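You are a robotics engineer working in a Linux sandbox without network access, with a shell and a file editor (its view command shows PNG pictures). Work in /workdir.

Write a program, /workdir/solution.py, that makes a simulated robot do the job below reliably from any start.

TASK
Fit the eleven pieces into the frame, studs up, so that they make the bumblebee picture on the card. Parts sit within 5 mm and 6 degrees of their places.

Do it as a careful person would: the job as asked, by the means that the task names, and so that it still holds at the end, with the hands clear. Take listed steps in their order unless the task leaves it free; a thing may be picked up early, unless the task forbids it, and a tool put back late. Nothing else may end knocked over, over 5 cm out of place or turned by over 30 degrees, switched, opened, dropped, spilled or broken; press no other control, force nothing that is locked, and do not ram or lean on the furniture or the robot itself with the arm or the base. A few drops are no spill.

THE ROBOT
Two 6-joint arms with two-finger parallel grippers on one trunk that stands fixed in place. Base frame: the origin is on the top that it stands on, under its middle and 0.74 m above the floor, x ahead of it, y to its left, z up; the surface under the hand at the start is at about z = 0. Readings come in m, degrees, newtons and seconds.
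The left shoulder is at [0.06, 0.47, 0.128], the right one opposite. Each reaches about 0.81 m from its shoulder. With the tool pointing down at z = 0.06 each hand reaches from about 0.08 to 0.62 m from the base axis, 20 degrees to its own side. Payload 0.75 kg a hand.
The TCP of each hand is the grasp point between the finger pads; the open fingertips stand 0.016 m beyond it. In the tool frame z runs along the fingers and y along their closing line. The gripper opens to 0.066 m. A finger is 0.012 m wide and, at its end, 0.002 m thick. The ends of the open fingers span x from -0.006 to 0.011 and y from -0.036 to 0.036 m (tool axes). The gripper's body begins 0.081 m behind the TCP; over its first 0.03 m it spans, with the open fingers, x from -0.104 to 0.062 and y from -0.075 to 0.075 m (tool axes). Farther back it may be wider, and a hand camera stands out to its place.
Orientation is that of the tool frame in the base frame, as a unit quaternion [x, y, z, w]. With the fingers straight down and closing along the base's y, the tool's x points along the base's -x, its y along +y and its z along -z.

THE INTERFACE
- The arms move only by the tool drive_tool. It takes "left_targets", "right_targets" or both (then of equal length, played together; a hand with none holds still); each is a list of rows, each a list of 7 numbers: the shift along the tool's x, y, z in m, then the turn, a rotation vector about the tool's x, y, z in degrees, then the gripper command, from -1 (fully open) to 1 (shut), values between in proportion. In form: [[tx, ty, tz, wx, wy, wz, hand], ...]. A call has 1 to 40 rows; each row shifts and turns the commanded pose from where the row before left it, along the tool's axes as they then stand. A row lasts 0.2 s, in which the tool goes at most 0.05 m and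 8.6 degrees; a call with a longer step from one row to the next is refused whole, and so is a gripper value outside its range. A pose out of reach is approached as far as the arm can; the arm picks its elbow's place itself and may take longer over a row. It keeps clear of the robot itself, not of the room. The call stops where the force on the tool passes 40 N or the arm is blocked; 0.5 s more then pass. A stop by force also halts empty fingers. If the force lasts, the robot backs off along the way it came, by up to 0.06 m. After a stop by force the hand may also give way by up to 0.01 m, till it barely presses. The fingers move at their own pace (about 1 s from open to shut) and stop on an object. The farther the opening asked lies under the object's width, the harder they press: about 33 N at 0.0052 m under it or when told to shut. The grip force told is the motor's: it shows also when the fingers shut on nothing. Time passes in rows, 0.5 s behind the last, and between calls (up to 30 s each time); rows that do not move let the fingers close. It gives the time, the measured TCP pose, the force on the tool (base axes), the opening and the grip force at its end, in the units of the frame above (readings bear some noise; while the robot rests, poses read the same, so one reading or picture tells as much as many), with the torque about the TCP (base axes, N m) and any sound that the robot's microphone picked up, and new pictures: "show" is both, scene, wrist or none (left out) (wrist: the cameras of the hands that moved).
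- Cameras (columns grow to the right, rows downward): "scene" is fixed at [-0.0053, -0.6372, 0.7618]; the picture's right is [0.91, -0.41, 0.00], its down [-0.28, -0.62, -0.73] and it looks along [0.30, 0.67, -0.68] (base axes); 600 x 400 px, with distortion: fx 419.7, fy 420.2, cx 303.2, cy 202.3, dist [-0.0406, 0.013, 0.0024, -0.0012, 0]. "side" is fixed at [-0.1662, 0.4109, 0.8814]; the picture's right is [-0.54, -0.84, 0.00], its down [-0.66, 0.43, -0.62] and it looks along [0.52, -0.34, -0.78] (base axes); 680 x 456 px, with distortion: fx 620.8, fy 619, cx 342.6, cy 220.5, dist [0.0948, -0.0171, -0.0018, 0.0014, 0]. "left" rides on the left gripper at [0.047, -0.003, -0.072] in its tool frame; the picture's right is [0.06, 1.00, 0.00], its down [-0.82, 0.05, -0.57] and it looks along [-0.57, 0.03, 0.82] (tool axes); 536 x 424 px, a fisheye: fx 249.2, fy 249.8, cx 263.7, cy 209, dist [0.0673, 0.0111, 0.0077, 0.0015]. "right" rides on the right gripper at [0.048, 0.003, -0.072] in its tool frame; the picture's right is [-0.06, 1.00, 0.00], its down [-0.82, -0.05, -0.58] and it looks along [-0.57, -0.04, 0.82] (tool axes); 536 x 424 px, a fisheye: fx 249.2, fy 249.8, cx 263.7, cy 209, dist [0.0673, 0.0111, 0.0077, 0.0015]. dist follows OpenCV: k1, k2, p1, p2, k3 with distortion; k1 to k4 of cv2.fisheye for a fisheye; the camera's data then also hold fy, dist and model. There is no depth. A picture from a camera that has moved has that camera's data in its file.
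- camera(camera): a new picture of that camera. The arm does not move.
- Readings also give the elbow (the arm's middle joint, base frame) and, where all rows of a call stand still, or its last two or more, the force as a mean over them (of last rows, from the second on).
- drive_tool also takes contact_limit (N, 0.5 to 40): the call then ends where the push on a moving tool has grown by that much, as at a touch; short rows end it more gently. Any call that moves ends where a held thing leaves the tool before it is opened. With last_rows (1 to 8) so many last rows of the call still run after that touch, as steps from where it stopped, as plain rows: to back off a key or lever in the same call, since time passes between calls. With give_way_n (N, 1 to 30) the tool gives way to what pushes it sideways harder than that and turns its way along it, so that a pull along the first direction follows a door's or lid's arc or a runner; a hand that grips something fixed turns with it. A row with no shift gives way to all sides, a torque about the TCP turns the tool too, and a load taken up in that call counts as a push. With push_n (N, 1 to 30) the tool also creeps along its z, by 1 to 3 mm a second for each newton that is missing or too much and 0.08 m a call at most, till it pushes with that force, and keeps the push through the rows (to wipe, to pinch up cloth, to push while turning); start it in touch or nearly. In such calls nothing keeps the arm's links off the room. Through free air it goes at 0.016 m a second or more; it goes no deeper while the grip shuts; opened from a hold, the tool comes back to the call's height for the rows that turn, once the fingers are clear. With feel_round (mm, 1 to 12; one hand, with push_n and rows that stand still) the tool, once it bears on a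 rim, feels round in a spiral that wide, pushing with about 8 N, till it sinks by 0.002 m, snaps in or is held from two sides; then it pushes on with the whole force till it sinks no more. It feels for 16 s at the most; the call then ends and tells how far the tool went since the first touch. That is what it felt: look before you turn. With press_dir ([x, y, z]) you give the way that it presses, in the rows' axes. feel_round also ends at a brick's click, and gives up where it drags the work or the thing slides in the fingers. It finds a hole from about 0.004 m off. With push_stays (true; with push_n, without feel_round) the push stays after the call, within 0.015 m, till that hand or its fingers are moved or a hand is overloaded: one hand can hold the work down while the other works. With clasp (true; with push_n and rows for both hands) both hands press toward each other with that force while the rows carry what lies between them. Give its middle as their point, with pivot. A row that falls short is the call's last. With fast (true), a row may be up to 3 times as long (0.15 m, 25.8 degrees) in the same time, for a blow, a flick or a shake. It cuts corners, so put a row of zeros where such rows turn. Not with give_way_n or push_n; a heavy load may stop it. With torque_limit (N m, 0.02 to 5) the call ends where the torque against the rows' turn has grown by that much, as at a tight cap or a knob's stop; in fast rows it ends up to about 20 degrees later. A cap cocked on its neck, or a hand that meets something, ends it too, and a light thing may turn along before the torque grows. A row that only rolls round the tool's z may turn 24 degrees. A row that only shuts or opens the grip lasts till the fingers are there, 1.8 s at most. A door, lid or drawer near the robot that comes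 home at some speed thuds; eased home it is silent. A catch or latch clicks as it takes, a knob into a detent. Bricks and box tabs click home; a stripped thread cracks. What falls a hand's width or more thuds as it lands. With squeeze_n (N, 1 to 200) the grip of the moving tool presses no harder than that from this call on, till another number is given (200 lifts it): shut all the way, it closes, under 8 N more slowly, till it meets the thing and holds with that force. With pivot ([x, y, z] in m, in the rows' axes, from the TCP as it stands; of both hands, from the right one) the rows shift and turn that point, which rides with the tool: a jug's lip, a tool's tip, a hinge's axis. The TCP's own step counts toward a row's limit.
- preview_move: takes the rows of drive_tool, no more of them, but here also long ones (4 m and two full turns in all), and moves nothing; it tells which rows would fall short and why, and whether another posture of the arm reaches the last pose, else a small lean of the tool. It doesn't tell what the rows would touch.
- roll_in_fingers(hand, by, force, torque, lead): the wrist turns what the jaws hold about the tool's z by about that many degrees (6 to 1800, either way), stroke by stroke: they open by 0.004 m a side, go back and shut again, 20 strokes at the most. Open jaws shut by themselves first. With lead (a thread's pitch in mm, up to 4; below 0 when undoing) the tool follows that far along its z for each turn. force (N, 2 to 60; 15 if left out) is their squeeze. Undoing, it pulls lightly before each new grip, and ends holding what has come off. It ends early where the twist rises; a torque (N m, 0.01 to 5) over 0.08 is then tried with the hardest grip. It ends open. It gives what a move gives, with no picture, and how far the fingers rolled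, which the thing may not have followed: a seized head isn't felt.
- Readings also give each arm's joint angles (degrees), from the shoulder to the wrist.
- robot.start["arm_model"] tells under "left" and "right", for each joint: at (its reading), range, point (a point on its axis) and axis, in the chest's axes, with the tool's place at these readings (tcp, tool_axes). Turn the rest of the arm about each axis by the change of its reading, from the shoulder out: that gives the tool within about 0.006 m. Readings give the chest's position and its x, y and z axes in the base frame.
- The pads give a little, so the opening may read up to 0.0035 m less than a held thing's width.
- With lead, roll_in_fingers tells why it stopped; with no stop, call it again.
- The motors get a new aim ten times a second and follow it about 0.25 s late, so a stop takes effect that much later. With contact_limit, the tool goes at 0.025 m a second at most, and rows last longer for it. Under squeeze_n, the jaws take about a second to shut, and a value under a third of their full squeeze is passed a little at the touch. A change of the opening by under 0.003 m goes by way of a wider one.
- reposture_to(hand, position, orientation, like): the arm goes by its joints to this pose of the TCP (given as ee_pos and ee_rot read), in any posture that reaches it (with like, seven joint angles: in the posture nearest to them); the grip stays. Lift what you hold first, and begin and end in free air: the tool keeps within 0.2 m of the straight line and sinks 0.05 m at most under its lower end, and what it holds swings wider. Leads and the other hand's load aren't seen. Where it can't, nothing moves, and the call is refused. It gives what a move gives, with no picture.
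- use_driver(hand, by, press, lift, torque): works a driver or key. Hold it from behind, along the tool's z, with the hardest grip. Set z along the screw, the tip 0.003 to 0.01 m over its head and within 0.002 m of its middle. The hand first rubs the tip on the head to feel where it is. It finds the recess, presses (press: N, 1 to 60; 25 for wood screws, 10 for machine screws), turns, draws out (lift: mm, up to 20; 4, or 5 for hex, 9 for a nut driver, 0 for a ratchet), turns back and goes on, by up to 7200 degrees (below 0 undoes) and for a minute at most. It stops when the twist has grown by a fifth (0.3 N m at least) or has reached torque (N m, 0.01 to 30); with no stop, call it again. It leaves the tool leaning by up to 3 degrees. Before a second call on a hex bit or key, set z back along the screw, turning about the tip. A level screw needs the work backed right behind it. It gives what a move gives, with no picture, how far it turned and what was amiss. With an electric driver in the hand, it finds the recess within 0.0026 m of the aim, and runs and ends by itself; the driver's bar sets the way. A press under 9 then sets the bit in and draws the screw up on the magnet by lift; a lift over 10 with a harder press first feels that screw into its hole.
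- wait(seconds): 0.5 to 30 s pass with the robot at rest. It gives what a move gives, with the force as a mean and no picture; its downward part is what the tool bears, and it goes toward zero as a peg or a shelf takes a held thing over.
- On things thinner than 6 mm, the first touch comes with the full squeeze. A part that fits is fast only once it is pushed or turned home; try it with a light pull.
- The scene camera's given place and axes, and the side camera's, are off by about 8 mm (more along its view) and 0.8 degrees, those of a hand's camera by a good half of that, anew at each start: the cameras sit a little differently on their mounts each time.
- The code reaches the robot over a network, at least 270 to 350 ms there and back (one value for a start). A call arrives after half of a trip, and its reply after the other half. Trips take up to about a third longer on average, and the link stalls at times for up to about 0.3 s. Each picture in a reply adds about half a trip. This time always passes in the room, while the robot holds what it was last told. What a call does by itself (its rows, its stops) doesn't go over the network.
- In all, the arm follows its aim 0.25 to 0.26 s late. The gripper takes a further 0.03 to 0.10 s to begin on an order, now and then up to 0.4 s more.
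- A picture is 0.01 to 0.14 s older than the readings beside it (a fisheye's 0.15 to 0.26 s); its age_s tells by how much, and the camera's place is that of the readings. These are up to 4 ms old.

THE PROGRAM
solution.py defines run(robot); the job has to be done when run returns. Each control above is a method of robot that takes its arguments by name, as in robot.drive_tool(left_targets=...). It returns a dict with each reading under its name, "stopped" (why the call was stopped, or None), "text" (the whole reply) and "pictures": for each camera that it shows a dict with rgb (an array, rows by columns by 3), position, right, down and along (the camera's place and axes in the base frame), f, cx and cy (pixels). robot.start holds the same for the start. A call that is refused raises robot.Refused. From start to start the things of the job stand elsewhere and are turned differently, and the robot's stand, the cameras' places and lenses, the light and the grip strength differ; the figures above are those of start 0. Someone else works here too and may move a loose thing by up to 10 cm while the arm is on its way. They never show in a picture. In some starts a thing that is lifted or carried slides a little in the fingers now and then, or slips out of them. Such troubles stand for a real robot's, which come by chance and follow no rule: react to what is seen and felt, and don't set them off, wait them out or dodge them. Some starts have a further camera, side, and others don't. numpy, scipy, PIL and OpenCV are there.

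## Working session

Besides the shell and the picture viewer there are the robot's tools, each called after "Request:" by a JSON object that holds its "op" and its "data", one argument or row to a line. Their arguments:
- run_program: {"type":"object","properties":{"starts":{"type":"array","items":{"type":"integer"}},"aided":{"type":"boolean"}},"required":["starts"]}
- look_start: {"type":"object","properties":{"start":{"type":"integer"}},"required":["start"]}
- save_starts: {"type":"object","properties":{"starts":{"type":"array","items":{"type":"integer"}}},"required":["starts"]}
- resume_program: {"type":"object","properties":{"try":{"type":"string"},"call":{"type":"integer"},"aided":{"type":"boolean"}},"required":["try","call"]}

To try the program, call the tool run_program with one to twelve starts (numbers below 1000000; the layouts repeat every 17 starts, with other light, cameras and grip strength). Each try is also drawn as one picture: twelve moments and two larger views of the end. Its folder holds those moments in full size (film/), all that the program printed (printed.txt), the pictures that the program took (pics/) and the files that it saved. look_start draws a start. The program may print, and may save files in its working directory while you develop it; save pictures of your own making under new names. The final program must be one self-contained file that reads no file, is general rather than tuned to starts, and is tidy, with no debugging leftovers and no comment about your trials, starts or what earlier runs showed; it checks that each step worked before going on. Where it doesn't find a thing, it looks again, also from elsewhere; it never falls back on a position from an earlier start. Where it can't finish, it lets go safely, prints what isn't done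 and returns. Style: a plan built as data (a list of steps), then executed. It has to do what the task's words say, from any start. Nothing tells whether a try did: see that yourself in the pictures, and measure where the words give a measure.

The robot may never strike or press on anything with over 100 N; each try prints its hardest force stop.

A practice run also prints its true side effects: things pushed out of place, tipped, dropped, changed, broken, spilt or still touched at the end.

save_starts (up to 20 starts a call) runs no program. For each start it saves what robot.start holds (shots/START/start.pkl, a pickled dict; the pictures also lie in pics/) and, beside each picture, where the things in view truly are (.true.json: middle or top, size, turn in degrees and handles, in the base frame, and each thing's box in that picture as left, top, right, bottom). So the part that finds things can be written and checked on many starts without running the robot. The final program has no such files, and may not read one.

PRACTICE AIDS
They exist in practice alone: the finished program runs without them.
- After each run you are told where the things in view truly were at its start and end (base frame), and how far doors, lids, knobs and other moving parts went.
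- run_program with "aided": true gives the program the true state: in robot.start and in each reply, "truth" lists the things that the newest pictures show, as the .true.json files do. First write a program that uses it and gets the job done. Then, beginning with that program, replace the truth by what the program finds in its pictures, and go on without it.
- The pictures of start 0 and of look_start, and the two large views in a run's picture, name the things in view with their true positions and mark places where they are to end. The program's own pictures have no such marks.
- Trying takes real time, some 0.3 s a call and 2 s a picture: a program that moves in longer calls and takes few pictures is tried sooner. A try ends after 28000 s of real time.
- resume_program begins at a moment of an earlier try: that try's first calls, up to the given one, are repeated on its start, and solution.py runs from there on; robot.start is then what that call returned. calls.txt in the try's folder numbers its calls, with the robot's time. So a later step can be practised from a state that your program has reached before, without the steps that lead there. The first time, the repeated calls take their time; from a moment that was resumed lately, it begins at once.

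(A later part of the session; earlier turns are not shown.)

```bash
cd /workdir && cat src/10_base.py src/20_shapes.py src/30_vision.py
```

```text
"""Fits the eleven pieces of the bumblebee mosaic into their frame.

The hand cameras do all the measuring: solid models of the pieces and the frame are fitted to the edges in
each picture, which also tells where the hand truly is. Each piece is pinched at its top, sunk beside its
neighbours, slid up to them and let go. Whatever is then not seen in its place is taken up again or nudged.
"""
import copy
import itertools
from typing import NamedTuple

import cv2
import numpy as np
from scipy.optimize import least_squares
from scipy.spatial.transform import Rotation

# Lengths are in millimetres and angles in radians, unless a name says otherwise.
DEG = np.pi / 180

# ---------------------------------------------------------------- the puzzle

STUDS = """
bbbbbbbbbbbbbbbbbbbyyyyb
bbbbbbwwwbbbwwwbbbyyyyyy
bbbbbwwwwwbwwwwwbbyyyyyy
bkbbbwwwwwbwwwwwbbbyyyyb
bbkbbbwwwwbwwwwbbbbbbbbb
bbbkbbbwwwbwwwbbbbbbbbbb
bbbkkkyykkyykkyybbbbbbbb
bbkkkkyykkyykkyykbbbbbbb
bkkwkkyykkyykkyykkbbbbbb
bkkkkkyykkyykkyykkkkbbbb
bkrrkkyykkyykkyykkbbrrrb
bbkkkkyykkyykkyykbbrryrr
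bbbbbkyykkyykkyybbbrryrr
bbbbbbbkbbkbbkbbbbbbrrrb
bwbbbbkbbkbbkbbbbbbbbgbb
wywbbbbbbbbbbbbbgbbgbgbg
gwggbgggbggbgggbgggggggg
gggggggggggggggggggggggg
""".split()
TILING = """
HHCSSLLL
HCCSSGGL
HCCGGGPL
TTTTOOPP
MMBOONPN
MBBBBNNN
""".split()
NAMES = {"H": "hooked", "C": "chunky", "S": "square", "L": "large corner", "G": "long stepped",
         "P": "pronged", "T": "straight", "O": "short stepped", "M": "small corner",
         "B": "branched", "N": "notched"}

PITCH, CELL = 8.0, 24.0
INSET = 0.5                     # a piece's sides stand this far inside its cells
BODY, STUD, STUD_RADIUS = 16.0, 1.7, 2.4
INNER = np.array([97.1, 73.1])  # half sizes of the frame
OUTER = np.array([112.35, 88.35])
WALL_FOOT, FLOOR, RIM = 6.5, 9.0, 15.5     # heights in the frame as a camera sees them; pieces rest at FLOOR
PLATE = np.array([[-35.2, -86.6], [35.2, -74.3]])
BOARD = np.array([395.0, 160.0])
BOARD_TOP, BOARD_RIM = 9.0, 6.0
CARD_PITCH, CARD_WIDTH, CARD_LENGTH, CARD_MARGIN, CARD_SLOPE = 13.73, 420.0, 302.0, 31.4, 60.3 * DEG

GROUND, BLUE, GREEN, RED, YELLOW, WHITE, BLACK, WOOD, GOLD, LINING, GREY, TABLE, BESIDE = range(13)
STUD_COLOURS = np.array([[" bgrywk".index(c) for c in row] for row in STUDS[::-1]]).T


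# ---------------------------------------------------------------- poses (single ones or stacks)

X, Y, Z = np.eye(3)


def pose(shift=(0, 0, 0), turn=(0, 0, 0)):
    shift, turn = np.broadcast_arrays(np.array(shift, float), np.array(turn, float))
    matrix = np.zeros(shift.shape[:-1] + (4, 4))
    matrix[..., :3, :3] = Rotation.from_rotvec(turn.reshape(-1, 3).copy()).as_matrix().reshape(shift.shape + (3,))
    matrix[..., :3, 3], matrix[..., 3, 3] = shift, 1
    return matrix


def about(axis, angle):
    return pose(turn=np.multiply.outer(angle, axis))


def flat(x, y, z, yaw):
    return pose((x, y, z), (0, 0, yaw))


def raised(matrix, height):
    return pose((0, 0, height)) @ matrix


def inverse(matrix):
    return np.linalg.inv(matrix)


def apply(matrix, points):
    shift = matrix[..., :3, 3]
    return np.asarray(points) @ np.swapaxes(matrix[..., :3, :3], -1, -2) + (shift[:, None] if shift.ndim > 1 else shift)


def twist(matrix):
    return np.concatenate([matrix[..., :3, 3], Rotation.from_matrix(matrix[..., :3, :3]).as_rotvec()], -1)


def between(start, end):
    """The shift and turn from one pose to another, in the first one's axes."""
    return twist(inverse(start) @ end)


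def heading(matrix):
    return np.arctan2(matrix[..., 1, 0], matrix[..., 0, 0])


def wrap(angle):
    return (angle + np.pi) % (2 * np.pi) - np.pi


def norm(vectors):
    return np.linalg.norm(vectors, axis=-1)


# ---------------------------------------------------------------- solid models

def line_samples(start, end, spacing):
    start, end = np.array(start, float), np.array(end, float)
    length = norm(end - start)
    count = max(1, int(round(length / spacing)))
    share = (np.arange(count)[:, None] + 0.5) / count
    return np.c_[start + share * (end - start), np.tile((end - start) / length, (count, 1))]


def ring_samples(low, high, z, spacing):
    corners = [(low[0], low[1], z), (high[0], low[1], z), (high[0], high[1], z), (low[0], high[1], z)]
    return np.vstack([line_samples(corners[k - 1], corners[k], spacing) for k in range(4)])


def marks(spots, z, material, weight=1.0):
    return np.stack(np.broadcast_arrays(spots[:, 0], spots[:, 1], z, material, weight), -1)


class Shape:
    """Painted boxes, samples (point, direction) of the edges that may show,
    and marks (point, material, weight) by which it is searched for."""

    def ready(self, boxes, edges, marks):
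        self.boxes, self.edges, self.marks = np.array(boxes, float), np.vstack(edges), np.vstack(marks)
        low, high = self.boxes[:, 0].min(0), self.boxes[:, 1].max(0)
        self.middle, self.radius = (low + high) / 2, norm(high - low) / 2 + STUD

    def cast(self, origin, rays):
        """Depth and material where rays in the shape's own axes first meet it."""
        rays = np.where(np.abs(rays) < 1e-9, 1e-9, rays)
        depth = np.full(len(rays), np.inf)
        for low, high in self.boxes:
            a, b = ((low - origin) / rays).T, ((high - origin) / rays).T
            near, far = np.minimum(a, b).max(0), np.maximum(a, b).min(0)
            depth = np.where((near < far) & (near > 0), np.minimum(depth, near), depth)
        depth = self.relief(origin, rays, depth)
        material = np.full(len(rays), GROUND)
        hit = np.isfinite(depth)
        material[hit] = self.paint(origin + rays[hit] * depth[hit, None])
        return depth, material

    def relief(self, origin, rays, depth):
        return depth

    def gap(self, points):
        """How far points lie outside the shape along its axes; below 0 inside it."""
        points = points[..., None, :]
        return np.maximum(self.boxes[:, 0] - points, points - self.boxes[:, 1]).max(-1).min(-1)


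class PieceShape(Shape):
    """Origin under the middle of the bounding box, x to the picture's right, y to its top."""

    def __init__(self, letter):
        cells = np.array([[c == letter for c in row] for row in TILING[::-1]]).T
        low, high = np.argwhere(cells).min(0), np.argwhere(cells).max(0) + 1
        self.cells = cells[low[0]:high[0], low[1]:high[1]]
        self.half = (high - low) * CELL / 2
        self.home = np.r_[(low + high - cells.shape) * CELL / 2, FLOOR]
        colours = STUD_COLOURS * np.kron(cells, np.ones((3, 3), int))
        self.colours = np.pad(colours[3 * low[0]:3 * high[0], 3 * low[1]:3 * high[1]], 1)
        self.studs = (np.argwhere(self.colours) - 0.5) * PITCH - self.half
        around = cv2.dilate((self.colours > 0).astype(np.uint8), np.ones((3, 3))) > (self.colours > 0)
        self.ready(list(self.rectangles()), list(self.seams()), [
            marks(self.studs, BODY, self.colours[self.colours > 0]),
            marks((np.argwhere(around) - 0.5) * PITCH - self.half, BODY, BESIDE, 0.6)])
        self.underside = self.edges[self.edges[:, 2] == 0, :3]

    def rectangles(self):
        spans = [itertools.combinations(range(n + 1), 2) for n in self.cells.shape]
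        full = [(a, c, b, d) for (a, b), (c, d) in itertools.product(*spans) if self.cells[a:b, c:d].all()]
        for box in full:
            if not any(other != box and other[0] <= box[0] and other[1] <= box[1]
                       and other[2] >= box[2] and other[3] >= box[3] for other in full):
                yield [np.r_[np.array(box[:2]) * CELL - self.half + INSET, 0],
                       np.r_[np.array(box[2:]) * CELL - self.half - INSET, BODY]]

    def seams(self):
        solid = self.colours > 0
        for i, j in np.ndindex(solid.shape[0] - 1, solid.shape[1] - 1):
            corner = np.array([i, j]) * PITCH - self.half
            for across, along in ((np.array([1, 0]), np.array([0, 1])), (np.array([0, 1]), np.array([1, 0]))):
                a, b = self.colours[tuple([i, j] + along)], self.colours[i + 1, j + 1]
                if a != b:
                    start = corner + across * INSET * (int(b > 0) - int(a > 0))
                    for z in (BODY,) if a and b else (BODY, 0):
                        yield line_samples([*start, z], [*(start + along * PITCH), z], PITCH / 3)
            block = solid[i:i + 2, j:j + 2].astype(int)
            if 0 < block.sum() < 4:
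                spot = corner + INSET * np.sign([np.diff(block.sum(1))[0], np.diff(block.sum(0))[0]])
                yield line_samples([*spot, 1], [*spot, BODY - 1], 3.5)

    def sides(self):
        """For every outer side of a cell: the middle of its upper edge and the direction into the piece."""
        filled = np.pad(self.cells, 1)
        for cell, inward in itertools.product(np.argwhere(filled), np.array([(1, 0), (-1, 0), (0, 1), (0, -1)])):
            if not filled[tuple(cell - inward)]:
                yield np.r_[(cell - 0.5) * CELL - self.half - inward * (CELL / 2 - INSET), BODY], np.r_[inward, 0]

    def paint(self, points):
        index = np.floor((points[:, :2] + self.half) / PITCH).astype(int) + 1
        index = np.clip(index, 0, np.array(self.colours.shape) - 1)
        return self.colours[index[:, 0], index[:, 1]]

    def relief(self, origin, rays, depth):
        reach = (BODY + STUD - origin[2]) / rays[:, 2]
        spots = origin + rays * reach[:, None]
        on_stud = norm((spots[:, :2] + self.half) % PITCH - PITCH / 2) < STUD_RADIUS
        return np.where(on_stud & (reach > 0) & (reach < depth) & (self.paint(spots) > 0), reach, depth)


class FrameShape(Shape):
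    """Origin under the frame's middle, the name plate toward -y."""

    def __init__(self):
        (a, b), (c, d) = INNER, OUTER
        boxes = [[(-c, -d, 0), (c, -b, RIM)], [(-c, b, 0), (c, d, RIM)], [(-c, -d, 0), (-a, d, RIM)],
                 [(a, -d, 0), (c, d, RIM)], [(-a, -b, 0), (a, b, WALL_FOOT)]]
        rings = ((-INNER, INNER, RIM), (-INNER, INNER, WALL_FOOT), (-OUTER, OUTER, RIM))
        bands = ((INNER - 12, LINING, 0.5), (INNER + 8, WOOD, 1), (OUTER + 14, GROUND, 0.5))
        plate = ring_samples(PLATE[0] + 4, PLATE[1] - 4, 0, 16)
        self.ready(boxes, [ring_samples(*ring, 4.0) for ring in rings],
                   [marks(plate, RIM, GOLD), marks(-plate, RIM, WOOD),
                    *(marks(ring_samples(-half, half, 0, 20), RIM, *rest) for half, *rest in bands)])

    def paint(self, points):
        return np.where((np.abs(points[:, :2]) < INNER - 1e-3).all(1), LINING, WOOD)


class BoardShape:
    """The grey board under the frame. It is searched for but not fitted."""

    def __init__(self):
        inner = BOARD - BOARD_RIM
        self.marks = np.vstack([marks(ring_samples(-inner - gap, inner + gap, 0, 50), BOARD_TOP, material)
                                for gap, material in ((-20, GREY), (-6, GREY), (6, TABLE), (20, TABLE))])


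class CardShape:
    """Origin at the middle of the front foot, x to the picture's right. It is searched for but not fitted."""

    def __init__(self):
        index = np.argwhere(STUD_COLOURS)
        index = index[index[:, 1] % 2 == 0]
        face = np.c_[(index + 0.5 - [12, 0]) * CARD_PITCH + [0, CARD_MARGIN], np.zeros(len(index))]
        points = apply(about(X, CARD_SLOPE), face)
        self.marks = marks(points, points[:, 2], STUD_COLOURS[tuple(index.T)])

    def gap(self, points):
        x, y, z = np.moveaxis(points, -1, 0)
        ridge = CARD_LENGTH * np.cos(CARD_SLOPE)
        front = z * np.cos(CARD_SLOPE) - y * np.sin(CARD_SLOPE)
        return np.maximum.reduce([np.abs(x) - CARD_WIDTH / 2, front, z - CARD_LENGTH * np.sin(CARD_SLOPE), y - ridge - 50])


def finger_outline(opening, corners, spacing):
    """For each finger, samples along corners that count y outward from its pad."""
    for side in (-1, 1):
        points = ((np.array(corners) + [0, opening / 2, 0]) * [1, side, 1])[::side]
        yield np.vstack([line_samples(a, b, spacing) for a, b in zip(points, points[1:])])


# How a finger shows to its own hand's camera, from the middle of its tip: the sharp part, and all that it hides.
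FINGER_EDGE = [(9.7, 15.9, -27.9), (5.1, 1.3, 0), (5, 0, 0), (-5.05, 0, 0), (-13.3, 2.2, -23)]
FINGER_COVER = [(-40, 200, -97), (60, 200, -60), (19, 70, -55), (16, 34, -52), (12.5, 23.5, -42), *FINGER_EDGE,
                (-33, 5.5, -80), (-40, 5.5, -97)]


# ---------------------------------------------------------------- pictures

# Colour classes in (log brightness, log red/green, log blue/green): means, spreads and the three correlations.
COLOUR_CLASSES = [
    ((5.16, 0.02, -0.06), (0.23, 0.028, 0.037), (-0.2, 0.2, -0.2)),
    ((5.27, 0.11, -0.22), (0.16, 0.030, 0.038), (-0.2, 0.2, -0.3)),
    ((4.78, -0.46, 0.28), (0.26, 0.090, 0.049), (0.0, -0.1, -0.6)),
    ((4.50, -0.57, -0.49), (0.28, 0.126, 0.093), (0.2, 0.4, 0.7)),
    ((4.51, 0.89, -0.08), (0.25, 0.164, 0.077), (-0.4, 0.3, -0.3)),
    ((4.80, 0.25, -1.37), (0.28, 0.062, 0.395), (-0.7, 0.7, -0.6)),
    ((4.02, -0.01, -0.05), (0.28, 0.072, 0.095), (0.0, 0.1, -0.7)),
    ((4.60, 0.26, -0.30), (0.26, 0.053, 0.071), (-0.1, 0.2, -0.7)),
]
WOOD_REDNESS = 0.17      # shadows on the lining stay below this
# The materials that each colour class may be.
MEANINGS = [(GROUND, WHITE, LINING, GREY), (GROUND, LINING, TABLE, GOLD), (BLUE,), (GREEN,), (RED,), (YELLOW, GOLD),
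            (BLACK, LINING), (WOOD,)]
LOOKS = np.array([[material in meaning for material in range(BESIDE)] for meaning in MEANINGS], np.float32)


def colour_features(rgb):
    logs = np.log(rgb + 12.0)
    return np.stack([logs.mean(-1), logs[..., 0] - logs[..., 1], logs[..., 2] - logs[..., 1]], -1)


def class_shares(features):
    scores = []
    for mean, spread, (a, b, c) in COLOUR_CLASSES:
        whitener = np.linalg.cholesky(np.linalg.inv(np.outer(spread, spread) * [[1, a, b], [a, 1, c], [b, c, 1]]))
        white = (features - np.float32(mean)) @ whitener.astype(np.float32)
        scores.append((1 + (white * white).sum(-1) / 8) ** -5.5 * float(np.linalg.det(whitener)))
    scores[-1] *= features[..., 1] > WOOD_REDNESS
    scores = np.stack(scores, -1)
    return scores / scores.sum(-1, keepdims=True)


def lookup(image, pixels):
    """Interpolated image values at an array of (column, row) places."""
    places = pixels.reshape(-1, pixels.shape[-2], 2).astype(np.float32)
    layers = image.reshape(*image.shape[:2], -1)
    parts = [cv2.remap(layers[..., k:k + 4], places, None, cv2.INTER_LINEAR, borderMode=cv2.BORDER_REPLICATE)
             for k in range(0, layers.shape[2], 4)]
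    return np.concatenate([p.reshape(*pixels.shape[:-1], -1) for p in parts], -1)


class Picture:
    """A picture of a hand camera, with the arm's joint readings and the fingers' opening at that time."""

    def __init__(self, data, read, opening):
        self.data, self.read, self.opening = data, read, opening
        self.rgb = data["rgb"].astype(np.float32)
        rows, columns = np.indices(self.rgb.shape[:2])
        self.offsets = np.dstack([(columns - data["cx"]) / data["f"], (rows - data["cy"]) / data["fy"]])
        self.clear = np.pad(norm(self.offsets)[3:-3, 3:-3] < 1.1, 3).astype(np.uint8)
        self.eye = self.shares = None

    def classify(self):
        """Tells for each pixel in plain view how well it suits every material."""
        features = colour_features(cv2.GaussianBlur(self.rgb, (0, 0), 0.7))
        sample, tint = features[self.clear > 0][::50], np.zeros(3, np.float32)
        for _ in range(3):
            pale = class_shares(sample - tint)[:, :2]
            usual = np.float32([mean for mean, *_ in COLOUR_CLASSES[:2]])
            tint = (pale.sum(1) @ sample - pale.sum(0) @ usual) / (pale.sum() + 20)
        self.shares = class_shares(features - tint) * self.clear[..., None] @ LOOKS

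    def lens(self, angle):
        return angle * np.polyval([*self.data["dist"][::-1], 1], angle * angle)

    def project(self, points):
        radius = np.hypot(points[..., 0], points[..., 1]) + 1e-9
        scale = self.lens(np.minimum(np.arctan2(radius, points[..., 2]), 1.5)) / radius
        return points[..., :2] * scale[..., None] * [self.data["f"], self.data["fy"]] + [self.data["cx"], self.data["cy"]]

    def rays(self):
        angles, radius = np.linspace(0, 1.5, 300), norm(self.offsets) + 1e-9
        angle = np.interp(radius, self.lens(angles), angles)
        return np.dstack([self.offsets * (np.sin(angle) / radius)[..., None], np.cos(angle)]).reshape(-1, 3)

    def without(self, bodies):
        """A copy in which all that these bodies account for passes as ground."""
        material = cast(bodies, [inverse(self.eye) @ body.world() for body in bodies], self.rays())[2]
        material = material.reshape(*self.clear.shape, 1)
        explained = np.take_along_axis(self.shares, material, 2) * (material != GROUND)
        rest = copy.copy(self)
        rest.shares = self.shares * (1 - explained / 2)
        rest.shares[..., :1] = np.maximum(self.shares[..., :1], explained)
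        return rest

    def hide(self, outline):
        """Takes what lies behind an outline, given in the camera's axes, out of plain view."""
        polygon = np.rint(self.project(outline)).astype(np.int32)
        cv2.fillPoly(self.clear, [polygon], 0)
        cv2.polylines(self.clear, [polygon], True, 0, 4)

    def sees(self, pixels):
        limit = np.array(self.clear.shape[::-1]) - 1
        index = np.clip(np.rint(pixels), 0, limit).astype(int)
        return self.clear[index[..., 1], index[..., 0]] > 0

    def agreement(self, marks, place):
        """How well the colours suit marks at a pose: 1 if all are in view and right, -1 if all are wrong."""
        pixels = self.project(apply(inverse(self.eye) @ place, marks[:, :3]))
        below = self.project(apply(inverse(self.eye) @ place, marks[:, :3] - BODY * Z))
        material, beside = marks[:, 3].astype(int), marks[:, 3] == BESIDE
        suits = lookup(self.shares, pixels)[np.arange(len(marks)), np.where(beside, GROUND, material)]
        suits = np.maximum(suits, beside * lookup(self.shares, below)[:, GROUND])
        return np.average((2 * suits - 1) * self.sees(pixels), weights=marks[:, 4])

    def edge_geometry(self, points, tangents):
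        """Pixels of edge points, the edges' normals, and how a point's shift moves it along the normal."""
        pixels = self.project(points)
        slopes = np.stack([self.project(points + 0.01 * axis) - pixels for axis in np.eye(3)], -1) / 0.01
        run = np.einsum("nij,nj->ni", slopes, tangents)
        normals = np.c_[-run[:, 1], run[:, 0]] / (norm(run)[:, None] + 1e-9)
        gradients = np.einsum("ni,nij->nj", normals, slopes)
        return pixels, normals, gradients, norm(run) / (norm(gradients) + 1e-9)

    def step_offsets(self, pixels, normals, shaded=0):
        """Where the colour steps along each normal, in pixels, and how sure that is. Brightness counts little,
        and not at all on a side marked as shaded (-1 before the edge, 1 after it)."""
        steps = np.linspace(-3.5, 3.5, 15)
        line = pixels[:, None] + normals[:, None] * steps[:, None]
        aside = np.c_[normals[:, 1], -normals[:, 0]][:, None]
        colours = sum(lookup(self.rgb, line + aside * k) for k in (-1, 0, 1)) / 3
        before, after = colours[:, :3].mean(1), colours[:, -3:].mean(1)
        middle, jump = (before + after) / 2, after - before
        shaded = np.reshape(shaded, (-1, 1))
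        shade = np.where(shaded, middle + shaded * jump / 2, 0.12 * middle)
        axis = jump - shade * ((shade * jump).sum(1) / (25 + (shade * shade).sum(1)))[:, None]
        contrast = np.maximum((axis * jump).sum(1), 1e-6)
        share = np.einsum("nsc,nc->ns", colours - middle[:, None], axis) / contrast[:, None]
        rising = (share[:, :-1] < 0) & (share[:, 1:] >= 0)
        k, rows = rising.argmax(1), np.arange(len(pixels))
        rise = np.maximum(share[rows, k + 1] - share[rows, k], 1e-6)
        offsets = steps[k] - 0.5 * share[rows, k] / rise
        sure = (rising.sum(1) == 1) & (np.abs(offsets) < 2.2) & (contrast > np.where(shaded[:, 0], 60, 150)) & (rise > 0.08)
        return offsets, np.where(sure, 1 / np.sqrt(0.3 ** 2 + 100 / contrast), 0)

    def class_offsets(self, pixels, normals, first, second, reach):
        """Where one colour class gives way to the other along each normal, within reach."""
        steps = np.arange(-reach - 4, reach + 5)
        shares = lookup(self.shares, pixels[:, None] + normals[:, None] * steps[:, None])
        rows = np.arange(len(pixels))
        a, b = (np.cumsum(shares[rows, :, c], 1) for c in (first, second))
        score = np.minimum(a[:, 3:-5] - a[:, :-8], b[:, 8:] - b[:, 5:-3]) / 3
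        score += 0.1 * ((a - b)[:, 3:-5] + (a - b)[:, 4:-4] - (a - b)[:, :-8] - (a - b)[:, 8:]) / 7
        best = (score - 0.3 * np.abs(steps[4:-4]) / reach).argmax(1)
        sure = (score[rows, best] > 0.4) & ((LOOKS.T @ LOOKS)[first, second] == 0)
        return steps[4:-4][best].astype(float), np.where(sure, 1 / (1 + 0.1 * reach), 0)


# ---------------------------------------------------------------- fitting models to a picture

def doubt(shift, height, tilt_deg, yaw_deg):
    return np.array([shift, shift, height, tilt_deg * DEG, tilt_deg * DEG, yaw_deg * DEG])


class Body:
    """A shape (or a camera) with a pose in its parent's axes, and how far that pose is in doubt, if at all."""

    def __init__(self, shape, place=None, doubt=None, parent=None, name=""):
        self.shape, self.place, self.doubt, self.parent, self.name = shape, place, doubt, parent, name
        self.covariance = None

    def chain(self):
        return [self] + (self.parent.chain() if self.parent else [])

    def world(self):
        return self.parent.world() @ self.place if self.parent else self.place

    def attach(self, parent, doubt):
        self.place = inverse(parent.world()) @ self.world() if parent else self.world()
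        self.parent, self.doubt = parent, doubt

    def stiffness(self, change):
        """How hard a pose holds against a change. A thing that was moved lets go of its old pose."""
        if self.doubt.ndim == 2:
            return np.linalg.inv(self.doubt)
        return np.diag(1 / (self.doubt ** 2 + change ** 2 / 6))


def cast(bodies, places, rays):
    """Depth, body number and material that rays from the camera meet first."""
    depth, owner, material = np.full(len(rays), np.inf), np.full(len(rays), -1), np.full(len(rays), GROUND)
    for number, (body, place) in enumerate(zip(bodies, places)):
        middle = apply(place, body.shape.middle)
        near = np.flatnonzero(middle @ middle - (rays @ middle) ** 2 < body.shape.radius ** 2)
        if len(near):
            reach, paint = body.shape.cast(inverse(place)[:3, 3], rays[near] @ place[:3, :3])
            first = reach < depth[near]
            depth[near[first]], owner[near[first]], material[near[first]] = reach[first], number, paint[first]
    return depth, owner, material


def find_edges(picture, camera, bodies, reach):
    """Pairs each cleanly visible edge sample with its place in the picture."""
    view = inverse(camera.world())
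    places = [view @ body.world() for body in bodies]
    local = np.vstack([body.shape.edges for body in bodies])
    owner = np.concatenate([np.full(len(body.shape.edges), k) for k, body in enumerate(bodies)])
    points = np.vstack([apply(p, b.shape.edges[:, :3]) for p, b in zip(places, bodies)])
    tangents = np.vstack([b.shape.edges[:, 3:] @ p[:3, :3].T for p, b in zip(places, bodies)])
    pixels, normals, gradients, broadside = picture.edge_geometry(points, tangents)
    keep = np.flatnonzero(picture.sees(pixels + 4 * normals) & picture.sees(pixels - 4 * normals) & (broadside > 0.3))
    sideways = gradients[keep] / norm(gradients[keep])[:, None] ** 2
    rays = points[keep, None] + sideways[:, None] * np.array([-3, -1.5, -0.3, 0.3, 1.5, 3])[:, None]
    depth, seen, material = (a.reshape(-1, 6) for a in cast(bodies, places, (rays / norm(rays)[..., None]).reshape(-1, 3)))
    own = ((seen[:, 2:4] == owner[keep, None]) & (np.abs(depth[:, 2:4] - norm(points[keep])[:, None]) < 2)).any(1)
    clean = own & (material[:, :3] == material[:, 2:3]).all(1) & (material[:, 3:] == material[:, 3:4]).all(1)
    clean &= material[:, 2] != material[:, 3]
    keep, material = keep[clean], material[clean]
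    if not len(keep):
        return None
    if reach:
        offsets, weights = picture.class_offsets(pixels[keep], normals[keep], material[:, 2], material[:, 3], reach)
    else:
        by_rim = np.isin(material[:, 2:4], (GROUND, LINING)) & (material[:, 3:1:-1] == WOOD)
        offsets, weights = picture.step_offsets(pixels[keep], normals[keep], by_rim @ [-1, 1])
    return {"owner": owner[keep], "local": local[keep, :3], "normals": normals[keep], "weights": weights,
            "pixels": pixels[keep] + normals[keep] * offsets[:, None], "gradients": gradients[keep]}


def fit(picture, camera, bodies, beliefs, reaches, starts=()):
    """Moves the bodies that have a believed pose, as far as its doubt lets them, till the models lie on the
    picture's edges. Gives for each model how many of its edge samples should show and how many were met."""
    free = list(beliefs)
    for body, place in starts:
        body.place = place
    counts = np.zeros((len(bodies), 2), int)
    for reach in reaches:
        edges = find_edges(picture, camera, bodies, reach)
        if edges is None:
            break
        signs = np.array([[(f in b.chain()) - (f in camera.chain()) for f in free] for b in bodies])[edges["owner"]]
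        for softness in (3, 1.5, 1):
            eye = camera.world()
            places = np.array([body.world() for body in bodies])[edges["owner"]]
            points = np.einsum("nij,nj->ni", places[:, :3, :3], edges["local"]) + places[:, :3, 3]
            misses = ((edges["pixels"] - picture.project(apply(inverse(eye), points))) * edges["normals"]).sum(1)
            gradients = edges["gradients"] @ eye[:3, :3].T
            columns = []
            for k, body in enumerate(free):
                place = body.world()
                lever = np.cross(points - place[:3, 3], gradients)
                columns.append(np.c_[gradients @ place[:3, :3], lever @ place[:3, :3]] * signs[:, k:k + 1])
            slopes = np.hstack(columns)
            scale = softness * (0.5 + 0.25 * reach)
            weights = 0.3 * edges["weights"] ** 2 / (1 + (misses / scale) ** 2) ** 2
            normal, pull = slopes.T @ (slopes * weights[:, None]), slopes.T @ (weights * misses)
            for k, body in enumerate(free):
                part, back = slice(6 * k, 6 * k + 6), between(body.place, beliefs[body])
                normal[part, part] += body.stiffness(back)
                pull[part] += body.stiffness(back) @ back
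            for body, step in zip(free, np.linalg.solve(normal, pull).reshape(-1, 6)):
                body.place = body.place @ pose(step[:3], step[3:])
        met = (edges["weights"] > 0) & (np.abs(misses) < 1.0)
        counts = np.stack([np.bincount(edges["owner"], w, len(bodies)) for w in (np.ones(len(met)), met)], 1)
        covariance = np.linalg.inv(normal)
        for k, body in enumerate(free):
            body.covariance = covariance[6 * k:6 * k + 6, 6 * k:6 * k + 6]
    return counts


def fit_mount(pictures, mount):
    """Where a hand's camera truly sits, from the outline of the fingers in pictures with various backgrounds,
    and what share of that outline was met."""
    blend = copy.copy(pictures[0])
    blend.rgb = np.mean([picture.rgb for picture in pictures], 0)
    samples = np.vstack(list(finger_outline(blend.opening, FINGER_EDGE, 1.5)))
    given, brightness = mount, np.log(blend.rgb.max(2) + 10)
    for stage in range(6):
        points, tangents = apply(inverse(mount), samples[:, :3]), samples[:, 3:] @ mount[:3, :3]
        pixels, normals, gradients, _ = blend.edge_geometry(points, tangents)
        if stage == 0:
            shifts = np.mgrid[-16:17, -16:17, -36:37:3].reshape(3, -1).T
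            tried = blend.project(points - shifts[:, None])
            contrast = lookup(brightness, tried + 3 * normals) - lookup(brightness, tried - 3 * normals)
            mount = mount @ pose(shifts[np.minimum(contrast, 0.7).sum((1, 2)).argmax()])
            continue
        offsets, weights = blend.step_offsets(pixels, normals)
        weights = weights / np.hypot(1, offsets * stage / 3)
        trust = 1 / np.array([3, 3, 7, 0.4 * DEG, 0.4 * DEG, 0.4 * DEG])
        slopes = np.vstack([-np.c_[gradients, np.cross(points, gradients)] * weights[:, None], np.diag(trust)])
        step = np.linalg.lstsq(slopes, np.r_[offsets * weights, between(mount, given) * trust], rcond=None)[0]
        mount = mount @ pose(step[:3], step[3:])
    return mount, np.mean((weights > 0) & (np.abs(offsets) < 0.7))
```

```bash
cd /workdir && cat src/40_search.py src/50_arm.py src/60_scene.py
```

```text
# ---------------------------------------------------------------- searching a picture

GRID = 3.0
AREA = np.stack(np.mgrid[-180:870:GRID, -690:690:GRID], -1)


def spots_within(low, high, stride):
    cells = AREA[::stride, ::stride]
    return cells[(cells >= low).all(-1) & (cells <= high).all(-1)]


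class Overhead:
    """Pictures laid out on level planes, where shapes are tried at every spot and turn."""

    def __init__(self, pictures):
        self.pictures, self.pixels = pictures, {}

    def layer(self, z, material):
        """1 where the plane shows this material, -1 where it shows another, 0 where it is out of view."""
        if material == BESIDE:
            return np.maximum(self.layer(z, GROUND), self.layer(z - BODY, GROUND))
        if z not in self.pixels:
            self.pixels[z] = [picture.project(apply(inverse(picture.eye), np.insert(AREA, 2, z, -1))).astype(np.float32)
                              for picture in self.pictures]
        suits, seen = np.moveaxis(sum(lookup(np.dstack([picture.shares[..., material], picture.clear]), pixels)
                                      for picture, pixels in zip(self.pictures, self.pixels[z])), -1, 0)
        return (2 * suits - seen) / np.maximum(seen, 1)

    def colourful_spots(self, z):
        colour = sum(np.maximum(self.layer(z, material), 0) for material in (BLUE, GREEN, RED, YELLOW))
        return AREA[cv2.blur(colour, (17, 17)) > 0.12]

    def search(self, shape, spots, yaws, foot, count=1):
        """The best distinct poses with their scores, which reach 1 for a perfect match."""
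        stride = np.array([AREA.shape[1], 1])
        index = np.rint((spots - AREA[0, 0]) / GRID).astype(int) @ stride
        offsets = np.rint(apply(about(Z, yaws), shape.marks[:, :3])[..., :2] / GRID).astype(int) @ stride
        layers = {(z, material): self.layer(foot + z, int(material)).ravel()
                  for z, material in np.unique(shape.marks[:, 2:4], axis=0)}
        scores = np.zeros((len(yaws), len(spots)), np.float32)
        for (_, _, z, material, weight), offset in zip(shape.marks, offsets.T):
            scores += np.float32(weight) * layers[z, material].take(index + offset[:, None], mode="clip")
        found = []
        for _ in range(count if len(spots) else 0):
            turn, spot = np.unravel_index(scores.argmax(), scores.shape)
            found.append((scores[turn, spot] / shape.marks[:, 4].sum(), flat(*spots[spot], foot, yaws[turn])))
            scores[np.ix_(np.abs(wrap(yaws - yaws[turn])) < 25 * DEG, norm(spots - spots[spot]) < 14)] = -np.inf
        return found


# ---------------------------------------------------------------- the arms

# Each joint: its axis, and where it sits in the link before it.
JOINTS = [(Z, (0, 0, 0)), (Y, (0, 0, 0)), (Y, (59.55, 0, 300)), (Z, (0, 0, 300)), (Y, (0, 0, 0)), (Z, (0, 0, 0))]
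UPPER_ARM, UPPER_BEND, FOREARM = np.hypot(59.55, 300), np.arctan2(59.55, 300), 300.0
TIP = pose((3, 0, 16.5))            # the middle of the fingertips, from the TCP; all hand poses mean this point
HAND = pose((0, 0, 199.7)) @ TIP    # the same from the wrist
DOWN = about(Y, np.pi)
WIDEST = 66.0
JOINT_RANGE = np.array([[-172, -100, 28, -170, 8, -172], [172, 69, 175, 170, 124, 172]]) * DEG
JOINT_SCATTER = np.array([0.1, 0.11, 0.14, 0.14, 0.17, 0.17]) * DEG     # of the place where a moved joint sticks


class Trouble(Exception):
    """A step did not work."""


class Chain:
    """The geometry of one arm."""

    def __init__(self, shoulder):
        self.shoulder = pose(shoulder)

    def frames(self, joints):
        frames = [self.shoulder]
        for (axis, shift), angle in zip(JOINTS, np.moveaxis(joints, -1, 0)):
            frames.append(frames[-1] @ pose(shift, np.multiply.outer(angle, axis)))
        return frames[1:] + [frames[-1] @ HAND]

    def forward(self, joints):
        return self.frames(joints)[-1]

    def slopes(self, joints, place=None):
        """How each joint shifts and turns a pose that rides with the hand, in that pose's axes."""
        *links, tip = self.frames(joints)
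        links = inverse(tip if place is None else place) @ np.array(links)
        axes = np.einsum("nij,nj->ni", links[:, :3, :3], [axis for axis, _ in JOINTS])
        return np.c_[np.cross(links[:, :3, 3], axes), axes].T

    def stretch(self, tips):
        return norm((tips @ inverse(HAND) - self.shoulder)[..., :3, 3])

    def solve(self, tips):
        wrist = inverse(self.shoulder) @ tips @ inverse(HAND)
        x, y, z = np.moveaxis(wrist[..., :3, 3], -1, 0)
        cosine = np.clip((x * x + y * y + z * z - UPPER_ARM ** 2 - FOREARM ** 2) / (2 * UPPER_ARM * FOREARM), -1, 1)
        bend, waist = np.arccos(cosine), np.arctan2(y, x)
        lean = np.arctan2(np.hypot(x, y), z) - np.arctan2(FOREARM * np.sin(bend), UPPER_ARM + FOREARM * cosine)
        rest = about(Y, -lean - bend) @ about(Z, -waist) @ wrist
        return np.stack([waist, lean - UPPER_BEND, bend + UPPER_BEND, np.arctan2(rest[..., 1, 2], rest[..., 0, 2]),
                         np.arccos(np.clip(rest[..., 2, 2], -1, 1)), np.arctan2(rest[..., 2, 1], -rest[..., 2, 0])], -1)

    def to_polar(self, tip):
        """Bearing, radius and height from the shoulder, then the hand's tilt (two angles) and its spin."""
        x, y, z = (tip - self.shoulder)[:3, 3]
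        local = about(Z, -np.arctan2(y, x)) @ tip
        axis = np.cross(-Z, local[:3, 2])
        tilt = axis * np.arccos(np.clip(-local[2, 2], -1, 1)) / (norm(axis) + 1e-12)
        return np.array([np.arctan2(y, x), np.hypot(x, y), z, *tilt[:2], heading(DOWN @ pose(turn=-tilt) @ local)])

    def from_polar(self, polar):
        bearing, radius, height, a, b, spin = np.moveaxis(polar, -1, 0)
        leaning = pose(np.stack([radius, 0 * radius, height], -1), np.stack([a, b, 0 * a], -1))
        return self.shoulder @ about(Z, bearing) @ leaning @ DOWN @ about(Z, spin)


class Friction:
    """Learns how far each joint rests from its command: the middle and the half width of its dead band."""

    def __init__(self):
        self.learnt = np.zeros((6, 2))
        self.covariance = np.tile(np.diag([0.14 * DEG, 0.05 * DEG]) ** 2, (6, 1, 1))

    def lag(self, joints, directions):
        lever = (UPPER_ARM * np.sin(joints[1] + UPPER_BEND) + FOREARM * np.sin(joints[1] + joints[2])) / 400
        usual = [[0.05, 1.06 * lever - 0.18, 0.55, 0, 0, 0], [0.21, 0.1 + 0.62 * lever, 0.42, 0.17, 0.17, 0.17]]
        middle, half = np.array(usual) * DEG + self.learnt.T
        return middle - directions * half

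    def forget(self, change):
        self.covariance[:, 0, 0] += min(1, norm(change)) * (0.07 * DEG) ** 2

    def learn(self, joints, directions, lags):
        surprise = np.clip(lags - self.lag(joints, directions), -0.6 * DEG, 0.6 * DEG)
        for j in np.flatnonzero(directions):
            effect = np.array([1, -directions[j]])
            shared = self.covariance[j] @ effect
            gain = shared / (effect @ shared + JOINT_SCATTER[j] ** 2)
            self.learnt[j] += gain * surprise[j]
            self.covariance[j] += np.eye(2) * (0.015 * DEG) ** 2 - np.outer(gain, shared)


class Arm(Chain):
    def __init__(self, robot, side):
        start = robot.start
        point = np.array(start["arm_model"][side]["point"][1]) @ np.array(start["chest axes"])
        super().__init__((point + start["chest position"]) * 1000)
        self.robot, self.side, self.friction = robot, side, Friction()
        self.signs = np.array([-1, 1, 1, -1, 1, -1] if side == "left" else [1] * 6)
        self.error = np.zeros(6)       # true joint angles less the read ones
        self.hand = Body(None)
        self.take_reading(start)
        lens = start["pictures"][side]
        turn = Rotation.from_matrix(np.transpose([lens["right"], lens["down"], lens["along"]])).as_rotvec()
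        self.camera = Body(None, inverse(self.tip()) @ pose(np.array(lens["position"]) * 1000, turn), parent=self.hand)
        slopes = self.slopes(self.read)[:3] / 7
        self.covariance, self.last_seen = np.linalg.inv(np.eye(6) / (3 * DEG) ** 2 + slopes.T @ slopes), self.read
        self.command, self.opening = self.read, WIDEST

    def take_reading(self, reply):
        rough = np.array(reply[f"{self.side}_joint angles"])[[0, 1, 3, 4, 5, 6]] * self.signs * DEG
        turn = Rotation.from_quat(reply[f"{self.side}_ee_rot"]).as_rotvec()
        miss = between(self.forward(rough), pose(np.array(reply[f"{self.side}_ee_pos"]) * 1000, turn) @ TIP)
        trust = np.repeat([1 / 0.1, 1 / (0.05 * DEG)], 3)
        slopes = np.vstack([self.slopes(rough) * trust[:, None], np.eye(6) / (0.04 * DEG)])
        self.read = rough + np.linalg.lstsq(slopes, np.r_[miss * trust, np.zeros(6)], rcond=None)[0]
        self.width = reply[f"{self.side}_grip_width"] * 1000
        self.hand.place = self.tip()

    def tip(self):
        return self.forward(self.read + self.error)

    def holds(self):
        return self.opening == 0 and self.width > 10

    def call(self, control, **arguments):
        try:
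            return control(**arguments)
        except self.robot.Refused as refusal:
            raise Trouble(f"a call for the {self.side} arm was refused: {refusal}") from refusal

    def photograph(self):
        return Picture(self.call(self.robot.camera, camera=self.side)["pictures"][self.side], self.read, self.width)

    def expect(self, joints):
        """Puts the hand where these readings place it, in more doubt the farther it went since it last saw."""
        slopes = self.slopes(joints + self.error)
        gone = np.clip(norm(joints - self.last_seen), 0.01, 1)
        self.hand.place = self.forward(joints + self.error)
        self.hand.doubt = slopes @ self.covariance @ slopes.T + gone * np.diag(doubt(2, 1.5, 0.5, 0.4) ** 2)

    def correct(self, joints):
        """Takes over where a picture has shown the hand to be."""
        self.error = wrap(self.solve(self.hand.place) - joints)
        back = np.linalg.inv(self.slopes(joints + self.error))
        self.covariance, self.last_seen = back @ self.hand.covariance @ back.T, joints

    def take_command(self):
        """Gives the motors an aim of known place, since rows count from the aim and not from the reading."""
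        self.command, command = self.read, self.read - self.friction.lag(self.read, 0)
        tcp = self.forward(command) @ inverse(TIP)
        self.take_reading(self.call(
            self.robot.reposture_to, hand=self.side, like=np.insert(command * self.signs / DEG, 2, 0).tolist(),
            position=(tcp[:3, 3] / 1000).tolist(), orientation=Rotation.from_matrix(tcp[:3, :3]).as_quat().tolist()))
        self.command = command

    def drive(self, commands):
        """Leads the motors' aim through these joint angles, one row each unless a step is too long for that."""
        path, held = [self.command], self.holds()
        for command in np.clip(commands, *JOINT_RANGE):
            step = np.abs(between(*self.forward(np.array([path[-1], command])) @ inverse(TIP)))
            count = int(max(norm(step[:3]) / 42, norm(step[3:]) / (7.5 * DEG))) + 1
            path += list(np.linspace(path[-1], command, count + 1)[1:])
        tcps = self.forward(np.array(path)) @ inverse(TIP)
        rows = between(tcps[:-1], tcps[1:]) * np.repeat([0.001, 1 / DEG], 3)
        rows = np.c_[rows, np.full(len(rows), 1 - 2 * self.opening / WIDEST)]
        for part in np.array_split(np.arange(len(rows)), (len(rows) + 39) // 40):
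            reply = self.call(self.robot.drive_tool, **{f"{self.side}_targets": rows[part].tolist()})
            self.take_reading(reply)
            self.command = path[part[-1] + 1]
            if reply["stopped"] or np.abs(self.read - self.command).max() > 6 * DEG:
                self.take_command()
                raise Trouble(f"the {self.side} arm did not get there: {reply['stopped']}")
            if held and not self.holds():
                raise Trouble(f"the {self.side} hand is empty")

    def grip(self, opening):
        self.opening = float(np.clip(opening, 0, WIDEST))
        self.drive([self.command])

    def follow(self, tips):
        """Travels through a row of poses, to within the dead bands."""
        before = self.read
        goals = self.solve(tips) - self.error
        self.drive([goal - self.friction.lag(goal, 0) for goal in goals])
        self.friction.forget(self.read - before)

    def shift_joints(self, change, pace=8.0):
        """Takes up the slack of the joints that are to move, then moves them together, slowing toward the end."""
        before, directions = self.read, np.sign(change)
        length = norm(between(self.forward(before), self.forward(before + change))[:3])
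        shares = 1 - np.linspace(1, 0, int(2 * length / pace) + 3) ** 1.6
        goals = before + np.r_[shares, 1][:, None] * change
        self.drive([goal - self.friction.lag(goal, directions) for goal in goals])
        self.friction.forget(change)
        return directions

    def reach(self, goal, tolerances, rider=np.eye(4), tries=4):
        """Brings the fingertips, or a pose that rides with them, to the goal. Tolerances: sideways, height,
        tilt and yaw. Only those joints move that are worth the scatter they bring."""
        joints = self.solve(goal @ inverse(rider))
        if np.any(np.clip(joints - self.error, *JOINT_RANGE) != joints - self.error):
            raise Trouble(f"the {self.side} arm cannot reach that far")
        slopes = self.slopes(joints, pose(goal[:3, 3])) / np.repeat(tolerances, [2, 1, 2, 1])[:, None]
        scatter = (norm(slopes.T) * JOINT_SCATTER) ** 2
        for _ in range(tries):
            miss = slopes @ (joints - self.error - self.read)
            if np.abs(miss).max() < 1:
                break
            options = []
            for chosen in map(np.flatnonzero, itertools.product((0, 1), repeat=6)):
                change = np.zeros(6)
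                change[chosen] = np.linalg.lstsq(slopes[:, chosen], miss, rcond=None)[0]
                options.append((norm(miss - slopes @ change) ** 2 + scatter[chosen].sum(), change))
            change = min(options, key=lambda option: option[0])[1]
            if not change.any():
                break
            directions = self.shift_joints(change)
            self.friction.learn(self.read, directions, self.read - self.command)


# ---------------------------------------------------------------- what lies where

JUST_FOUND = doubt(12, 4, 0.3, 5)
LYING = doubt(1.5, 1, 0.3, 1)
STANDING_STILL = doubt(0.2, 0.05, 0.03, 0.08)
IN_FRAME = doubt(0.6, 0.3, 0.4, 0.7)
HELD = doubt(1.5, 1.5, 2, 2)
ANYHOW = doubt(6, 6, 6, 6)
WIDE, NARROW = (14, 8, 4, 2, 0, 0), (4, 2, 0, 0)    # how far edges are looked for in each round, in pixels
FEET = (4, 19, 32)      # heights at which a piece may lie: on the table or board, in the frame, on other pieces
LEVEL = 3.5             # a piece is down when no part of its underside is higher than this above the frame's floor


def shows(counts):
    """Whether enough of a model's edges were met."""
    return counts[1] >= max(20, 0.62 * counts[0])


class Scene:
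    def __init__(self):
        self.pieces = {letter: Body(PieceShape(letter), name=f"{name} piece") for letter, name in NAMES.items()}
        self.frame = Body(FrameShape(), name="frame")
        self.card, self.board = Body(CardShape(), name="card"), Body(BoardShape(), name="board")
        self.bodies = [self.frame, *self.pieces.values()]
        self.unsure = set(self.bodies)      # these must be seen before their poses count

    def known(self):
        return [body for body in self.bodies if body.place is not None]

    def home(self, piece):
        return self.frame.place @ pose(piece.shape.home)

    def footprint(self, piece):
        """How far the piece's underside stands out over the rim, and how high it gets above the frame's floor."""
        points = apply(inverse(self.frame.place) @ piece.world(), piece.shape.underside)
        return (np.abs(points[:, :2]) - INNER).max(), points[:, 2].max() - FLOOR

    def prepare(self, arm, picture):
        arm.expect(picture.read)
        picture.eye = arm.camera.world()
        for outline in finger_outline(picture.opening, FINGER_COVER, 4):
            picture.hide(apply(inverse(arm.camera.place), outline[:, :3]))
        picture.classify()

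    def free(self, body, place, others):
        """Whether a piece at this pose leaves the room alone that other bodies fill."""
        if body is self.frame:
            return True
        inside = apply(place, np.insert(body.shape.studs, 2, BODY / 2, 1))
        return all(np.mean(other.shape.gap(apply(inverse(other.world()), inside)) < -1) < 0.15
                   for other in [*others, self.card] if other.place is not None)

    def candidates(self, overhead, body, feet):
        """The poses at which the colours in a picture suit a body best."""
        if body is self.frame:
            spots = spots_within((110, -260), (560, 260), 2)
            tries = overhead.search(body.shape, spots, np.arange(0, 180, 3) * DEG, BOARD_TOP, 2)
            tries += [(score, place @ about(Z, np.pi)) for score, place in tries]
        else:
            tries = [entry for foot in feet for entry in overhead.search(
                body.shape, overhead.colourful_spots(foot + BODY), np.arange(0, 360, 7.5) * DEG, foot, 3)]
        return [place for score, place in tries if score > max(0.25, 0.7 * max(entry[0] for entry in tries))]

    def find(self, picture, overhead, body, feet, scenery=()):
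        """Searches a whole picture for a body. Gives the merit and the pose that its edges bear out best, or None."""
        found = []
        for place in self.candidates(overhead, body, feet):
            trial = Body(body.shape, place, ANYHOW)
            riders = [Body(other.shape, other.place, parent=trial) for other in self.bodies if other.parent is body]
            around = [other for other in scenery if norm((other.world() - place)[:3, 3]) < other.shape.radius + 70]
            counts = fit(picture, Body(None, picture.eye), [trial, *riders, *around], {trial: place}, (6, 4, 2, 0, 0))
            expected, met = counts[:len(riders) + 1].sum(0)
            merit = overhead.pictures[0].agreement(body.shape.marks, trial.place) * (met / max(expected, 50)) ** 2
            if merit > 0.3 and self.free(body, trial.place, [other for other in scenery if other not in self.unsure]):
                found.append((merit, trial.place))
        return max(found, key=lambda entry: entry[0], default=None)

    def match(self, arm, picture, bodies, reaches, starts=()):
        """Fits the hand and the bodies together, leaving out those that fail. Gives the ones that show and
        the ones that should but do not. The frame counts as showing when a piece in it does."""
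        arm.expect(picture.read)
        failed, beliefs = [], {link: link.place for body in [arm.hand, *bodies] for link in body.chain()}
        while bodies:
            counts = fit(picture, arm.camera, bodies, beliefs, reaches, [s for s in starts if s[0] in bodies])
            showing = {link for body, count in zip(bodies, counts) if shows(count) for link in body.chain()}
            bad = [body for body, count in zip(bodies, counts) if count[0] >= 30 and body not in showing]
            if showing and not bad:
                arm.correct(picture.read)
                picture.eye = arm.camera.world()
                return [body for body in self.bodies if body in showing], failed
            for body in beliefs:
                body.place = beliefs[body]
            failed += bad
            bodies = [body for body in bodies if bad and body not in bad]
        return [], failed

    def observe(self, arm, wanted=()):
        """Takes a picture and brings the map up to date. What is wanted, or is not where it was, is searched
        for. Gives the bodies that show."""
        picture = arm.photograph()
        self.prepare(arm, picture)
        span = 110 + arm.hand.place[2, 3]
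        near = [body for body in self.known() if norm((body.world() - arm.hand.place)[:2, 3]) < span + body.shape.radius]
        seen, failed = self.match(arm, picture, near, WIDE)
        starts = {}
        for body in self.bodies:
            if body not in seen and (body in wanted or body in failed) and body.parent not in starts:
                scenery = [other for other in near if body not in other.chain()]
                feet = (body.world()[2, 3],) if body.parent is arm.hand else FEET
                found = self.find(picture, Overhead([picture.without(scenery)]), body, feet, scenery)
                if found:
                    if body.place is None:
                        self.enter(body, found[1])
                    starts[body] = inverse(body.parent.world()) @ found[1] if body.parent else found[1]
        if starts:
            seen = self.match(arm, picture, list(dict.fromkeys([*near, *starts])), NARROW, starts.items())[0]
        for body in seen:
            self.unsure.discard(body)
            if body is self.frame:
                body.doubt = STANDING_STILL
            elif body.parent is not arm.hand:
                in_frame = self.frame.place is not None and max(self.footprint(body)) < LEVEL
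                body.attach(*((self.frame, IN_FRAME) if in_frame else (None, LYING)))
        return seen

    def enter(self, body, place):
        """Puts a body on the map."""
        body.place = flat(*place[:2, 3], BOARD_TOP if body is self.frame else place[2, 3], heading(place))
        body.doubt = JUST_FOUND * ([1, 1, 0.02, 0.1, 0.1, 1] if body is self.frame else 1)

    def sightings(self, shots):
        """What pictures from high up show, as far as they agree: (merit, body, arm, readings, pose from the hand)."""
        found = []
        for arm, picture in shots:
            self.prepare(arm, picture)
            overhead = Overhead([picture])
            entries = [(self.find(picture, overhead, body, FEET[:1]), body) for body in self.bodies]
            found += [(*entry, body, arm, picture) for entry, body in entries if entry]
        found.sort(key=lambda entry: -entry[0])
        best = {body: place for _, place, body, *_ in found[::-1]}
        for merit, place, body, arm, picture in found:
            if body is self.frame and abs(wrap(heading(place) - heading(best[body]))) > np.pi / 2:
                place = place @ about(Z, np.pi)
            if norm((place - best[body])[:2, 3]) < 90 and abs(wrap(heading(place) - heading(best[body]))) < 20 * DEG:
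                yield merit, body, arm, picture.read, arm.camera.place @ inverse(picture.eye) @ place

    def survey(self, arms, shots):
        """Maps everything from pictures taken high up, and learns how both arms differ from their readings."""
        sightings = list(self.sightings(shots))
        if not sightings:
            raise Trouble("neither the frame nor a piece can be seen")
        merits, bodies, seers, reads, from_hand = map(np.array, zip(*sightings))
        same = (bodies[:, None] == bodies) * merits ** 4
        same /= same.sum(1, keepdims=True)

        def placed(errors):
            tips = [arm.forward(reads + error) for arm, error in zip(arms, errors.reshape(-1, 6))]
            places = np.where((seers == arms[0])[:, None, None], *tips) @ from_hand
            means = np.einsum("ab,bij->aij", same, places)
            feet = np.where(bodies == self.frame, BOARD_TOP, np.clip(means[:, 2, 3], 0, BOARD_TOP))
            return pose(np.c_[means[:, :2, 3], feet]) @ about(Z, heading(means)), places

        def misfit(errors):
            misses = between(*placed(errors)) / doubt(3, 3, 2, 1) * merits[:, None]
            usual = [np.linalg.cholesky(np.linalg.inv(arm.covariance)).T @ error
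                     for arm, error in zip(arms, errors.reshape(-1, 6))]
            return np.r_[misses.ravel(), np.ravel(usual)]

        errors = least_squares(misfit, np.zeros(6 * len(arms)), loss="soft_l1", x_scale=DEG).x
        for arm, error in zip(arms, errors.reshape(-1, 6)):
            arm.error, arm.covariance = error, arm.covariance / 30
        for arm, picture in shots:
            picture.eye = arm.forward(picture.read + arm.error) @ arm.camera.place
        overhead = Overhead([picture for _, picture in shots])
        for body, low, high, stride, spread in ((self.board, (130, -150), (480, 150), 2, 20),
                                                (self.card, (300, -200), (700, 200), 1, 30)):
            yaws = np.arange(-90 - spread, -90 + spread, 1.5) * DEG
            body.place = overhead.search(body.shape, spots_within(low, high, stride), yaws, 0)[0][1]
        for body, place in zip(bodies, placed(errors)[0]):
            if body.place is None and self.free(body, place, self.known()):
                self.enter(body, place)
                self.unsure.discard(body)
```

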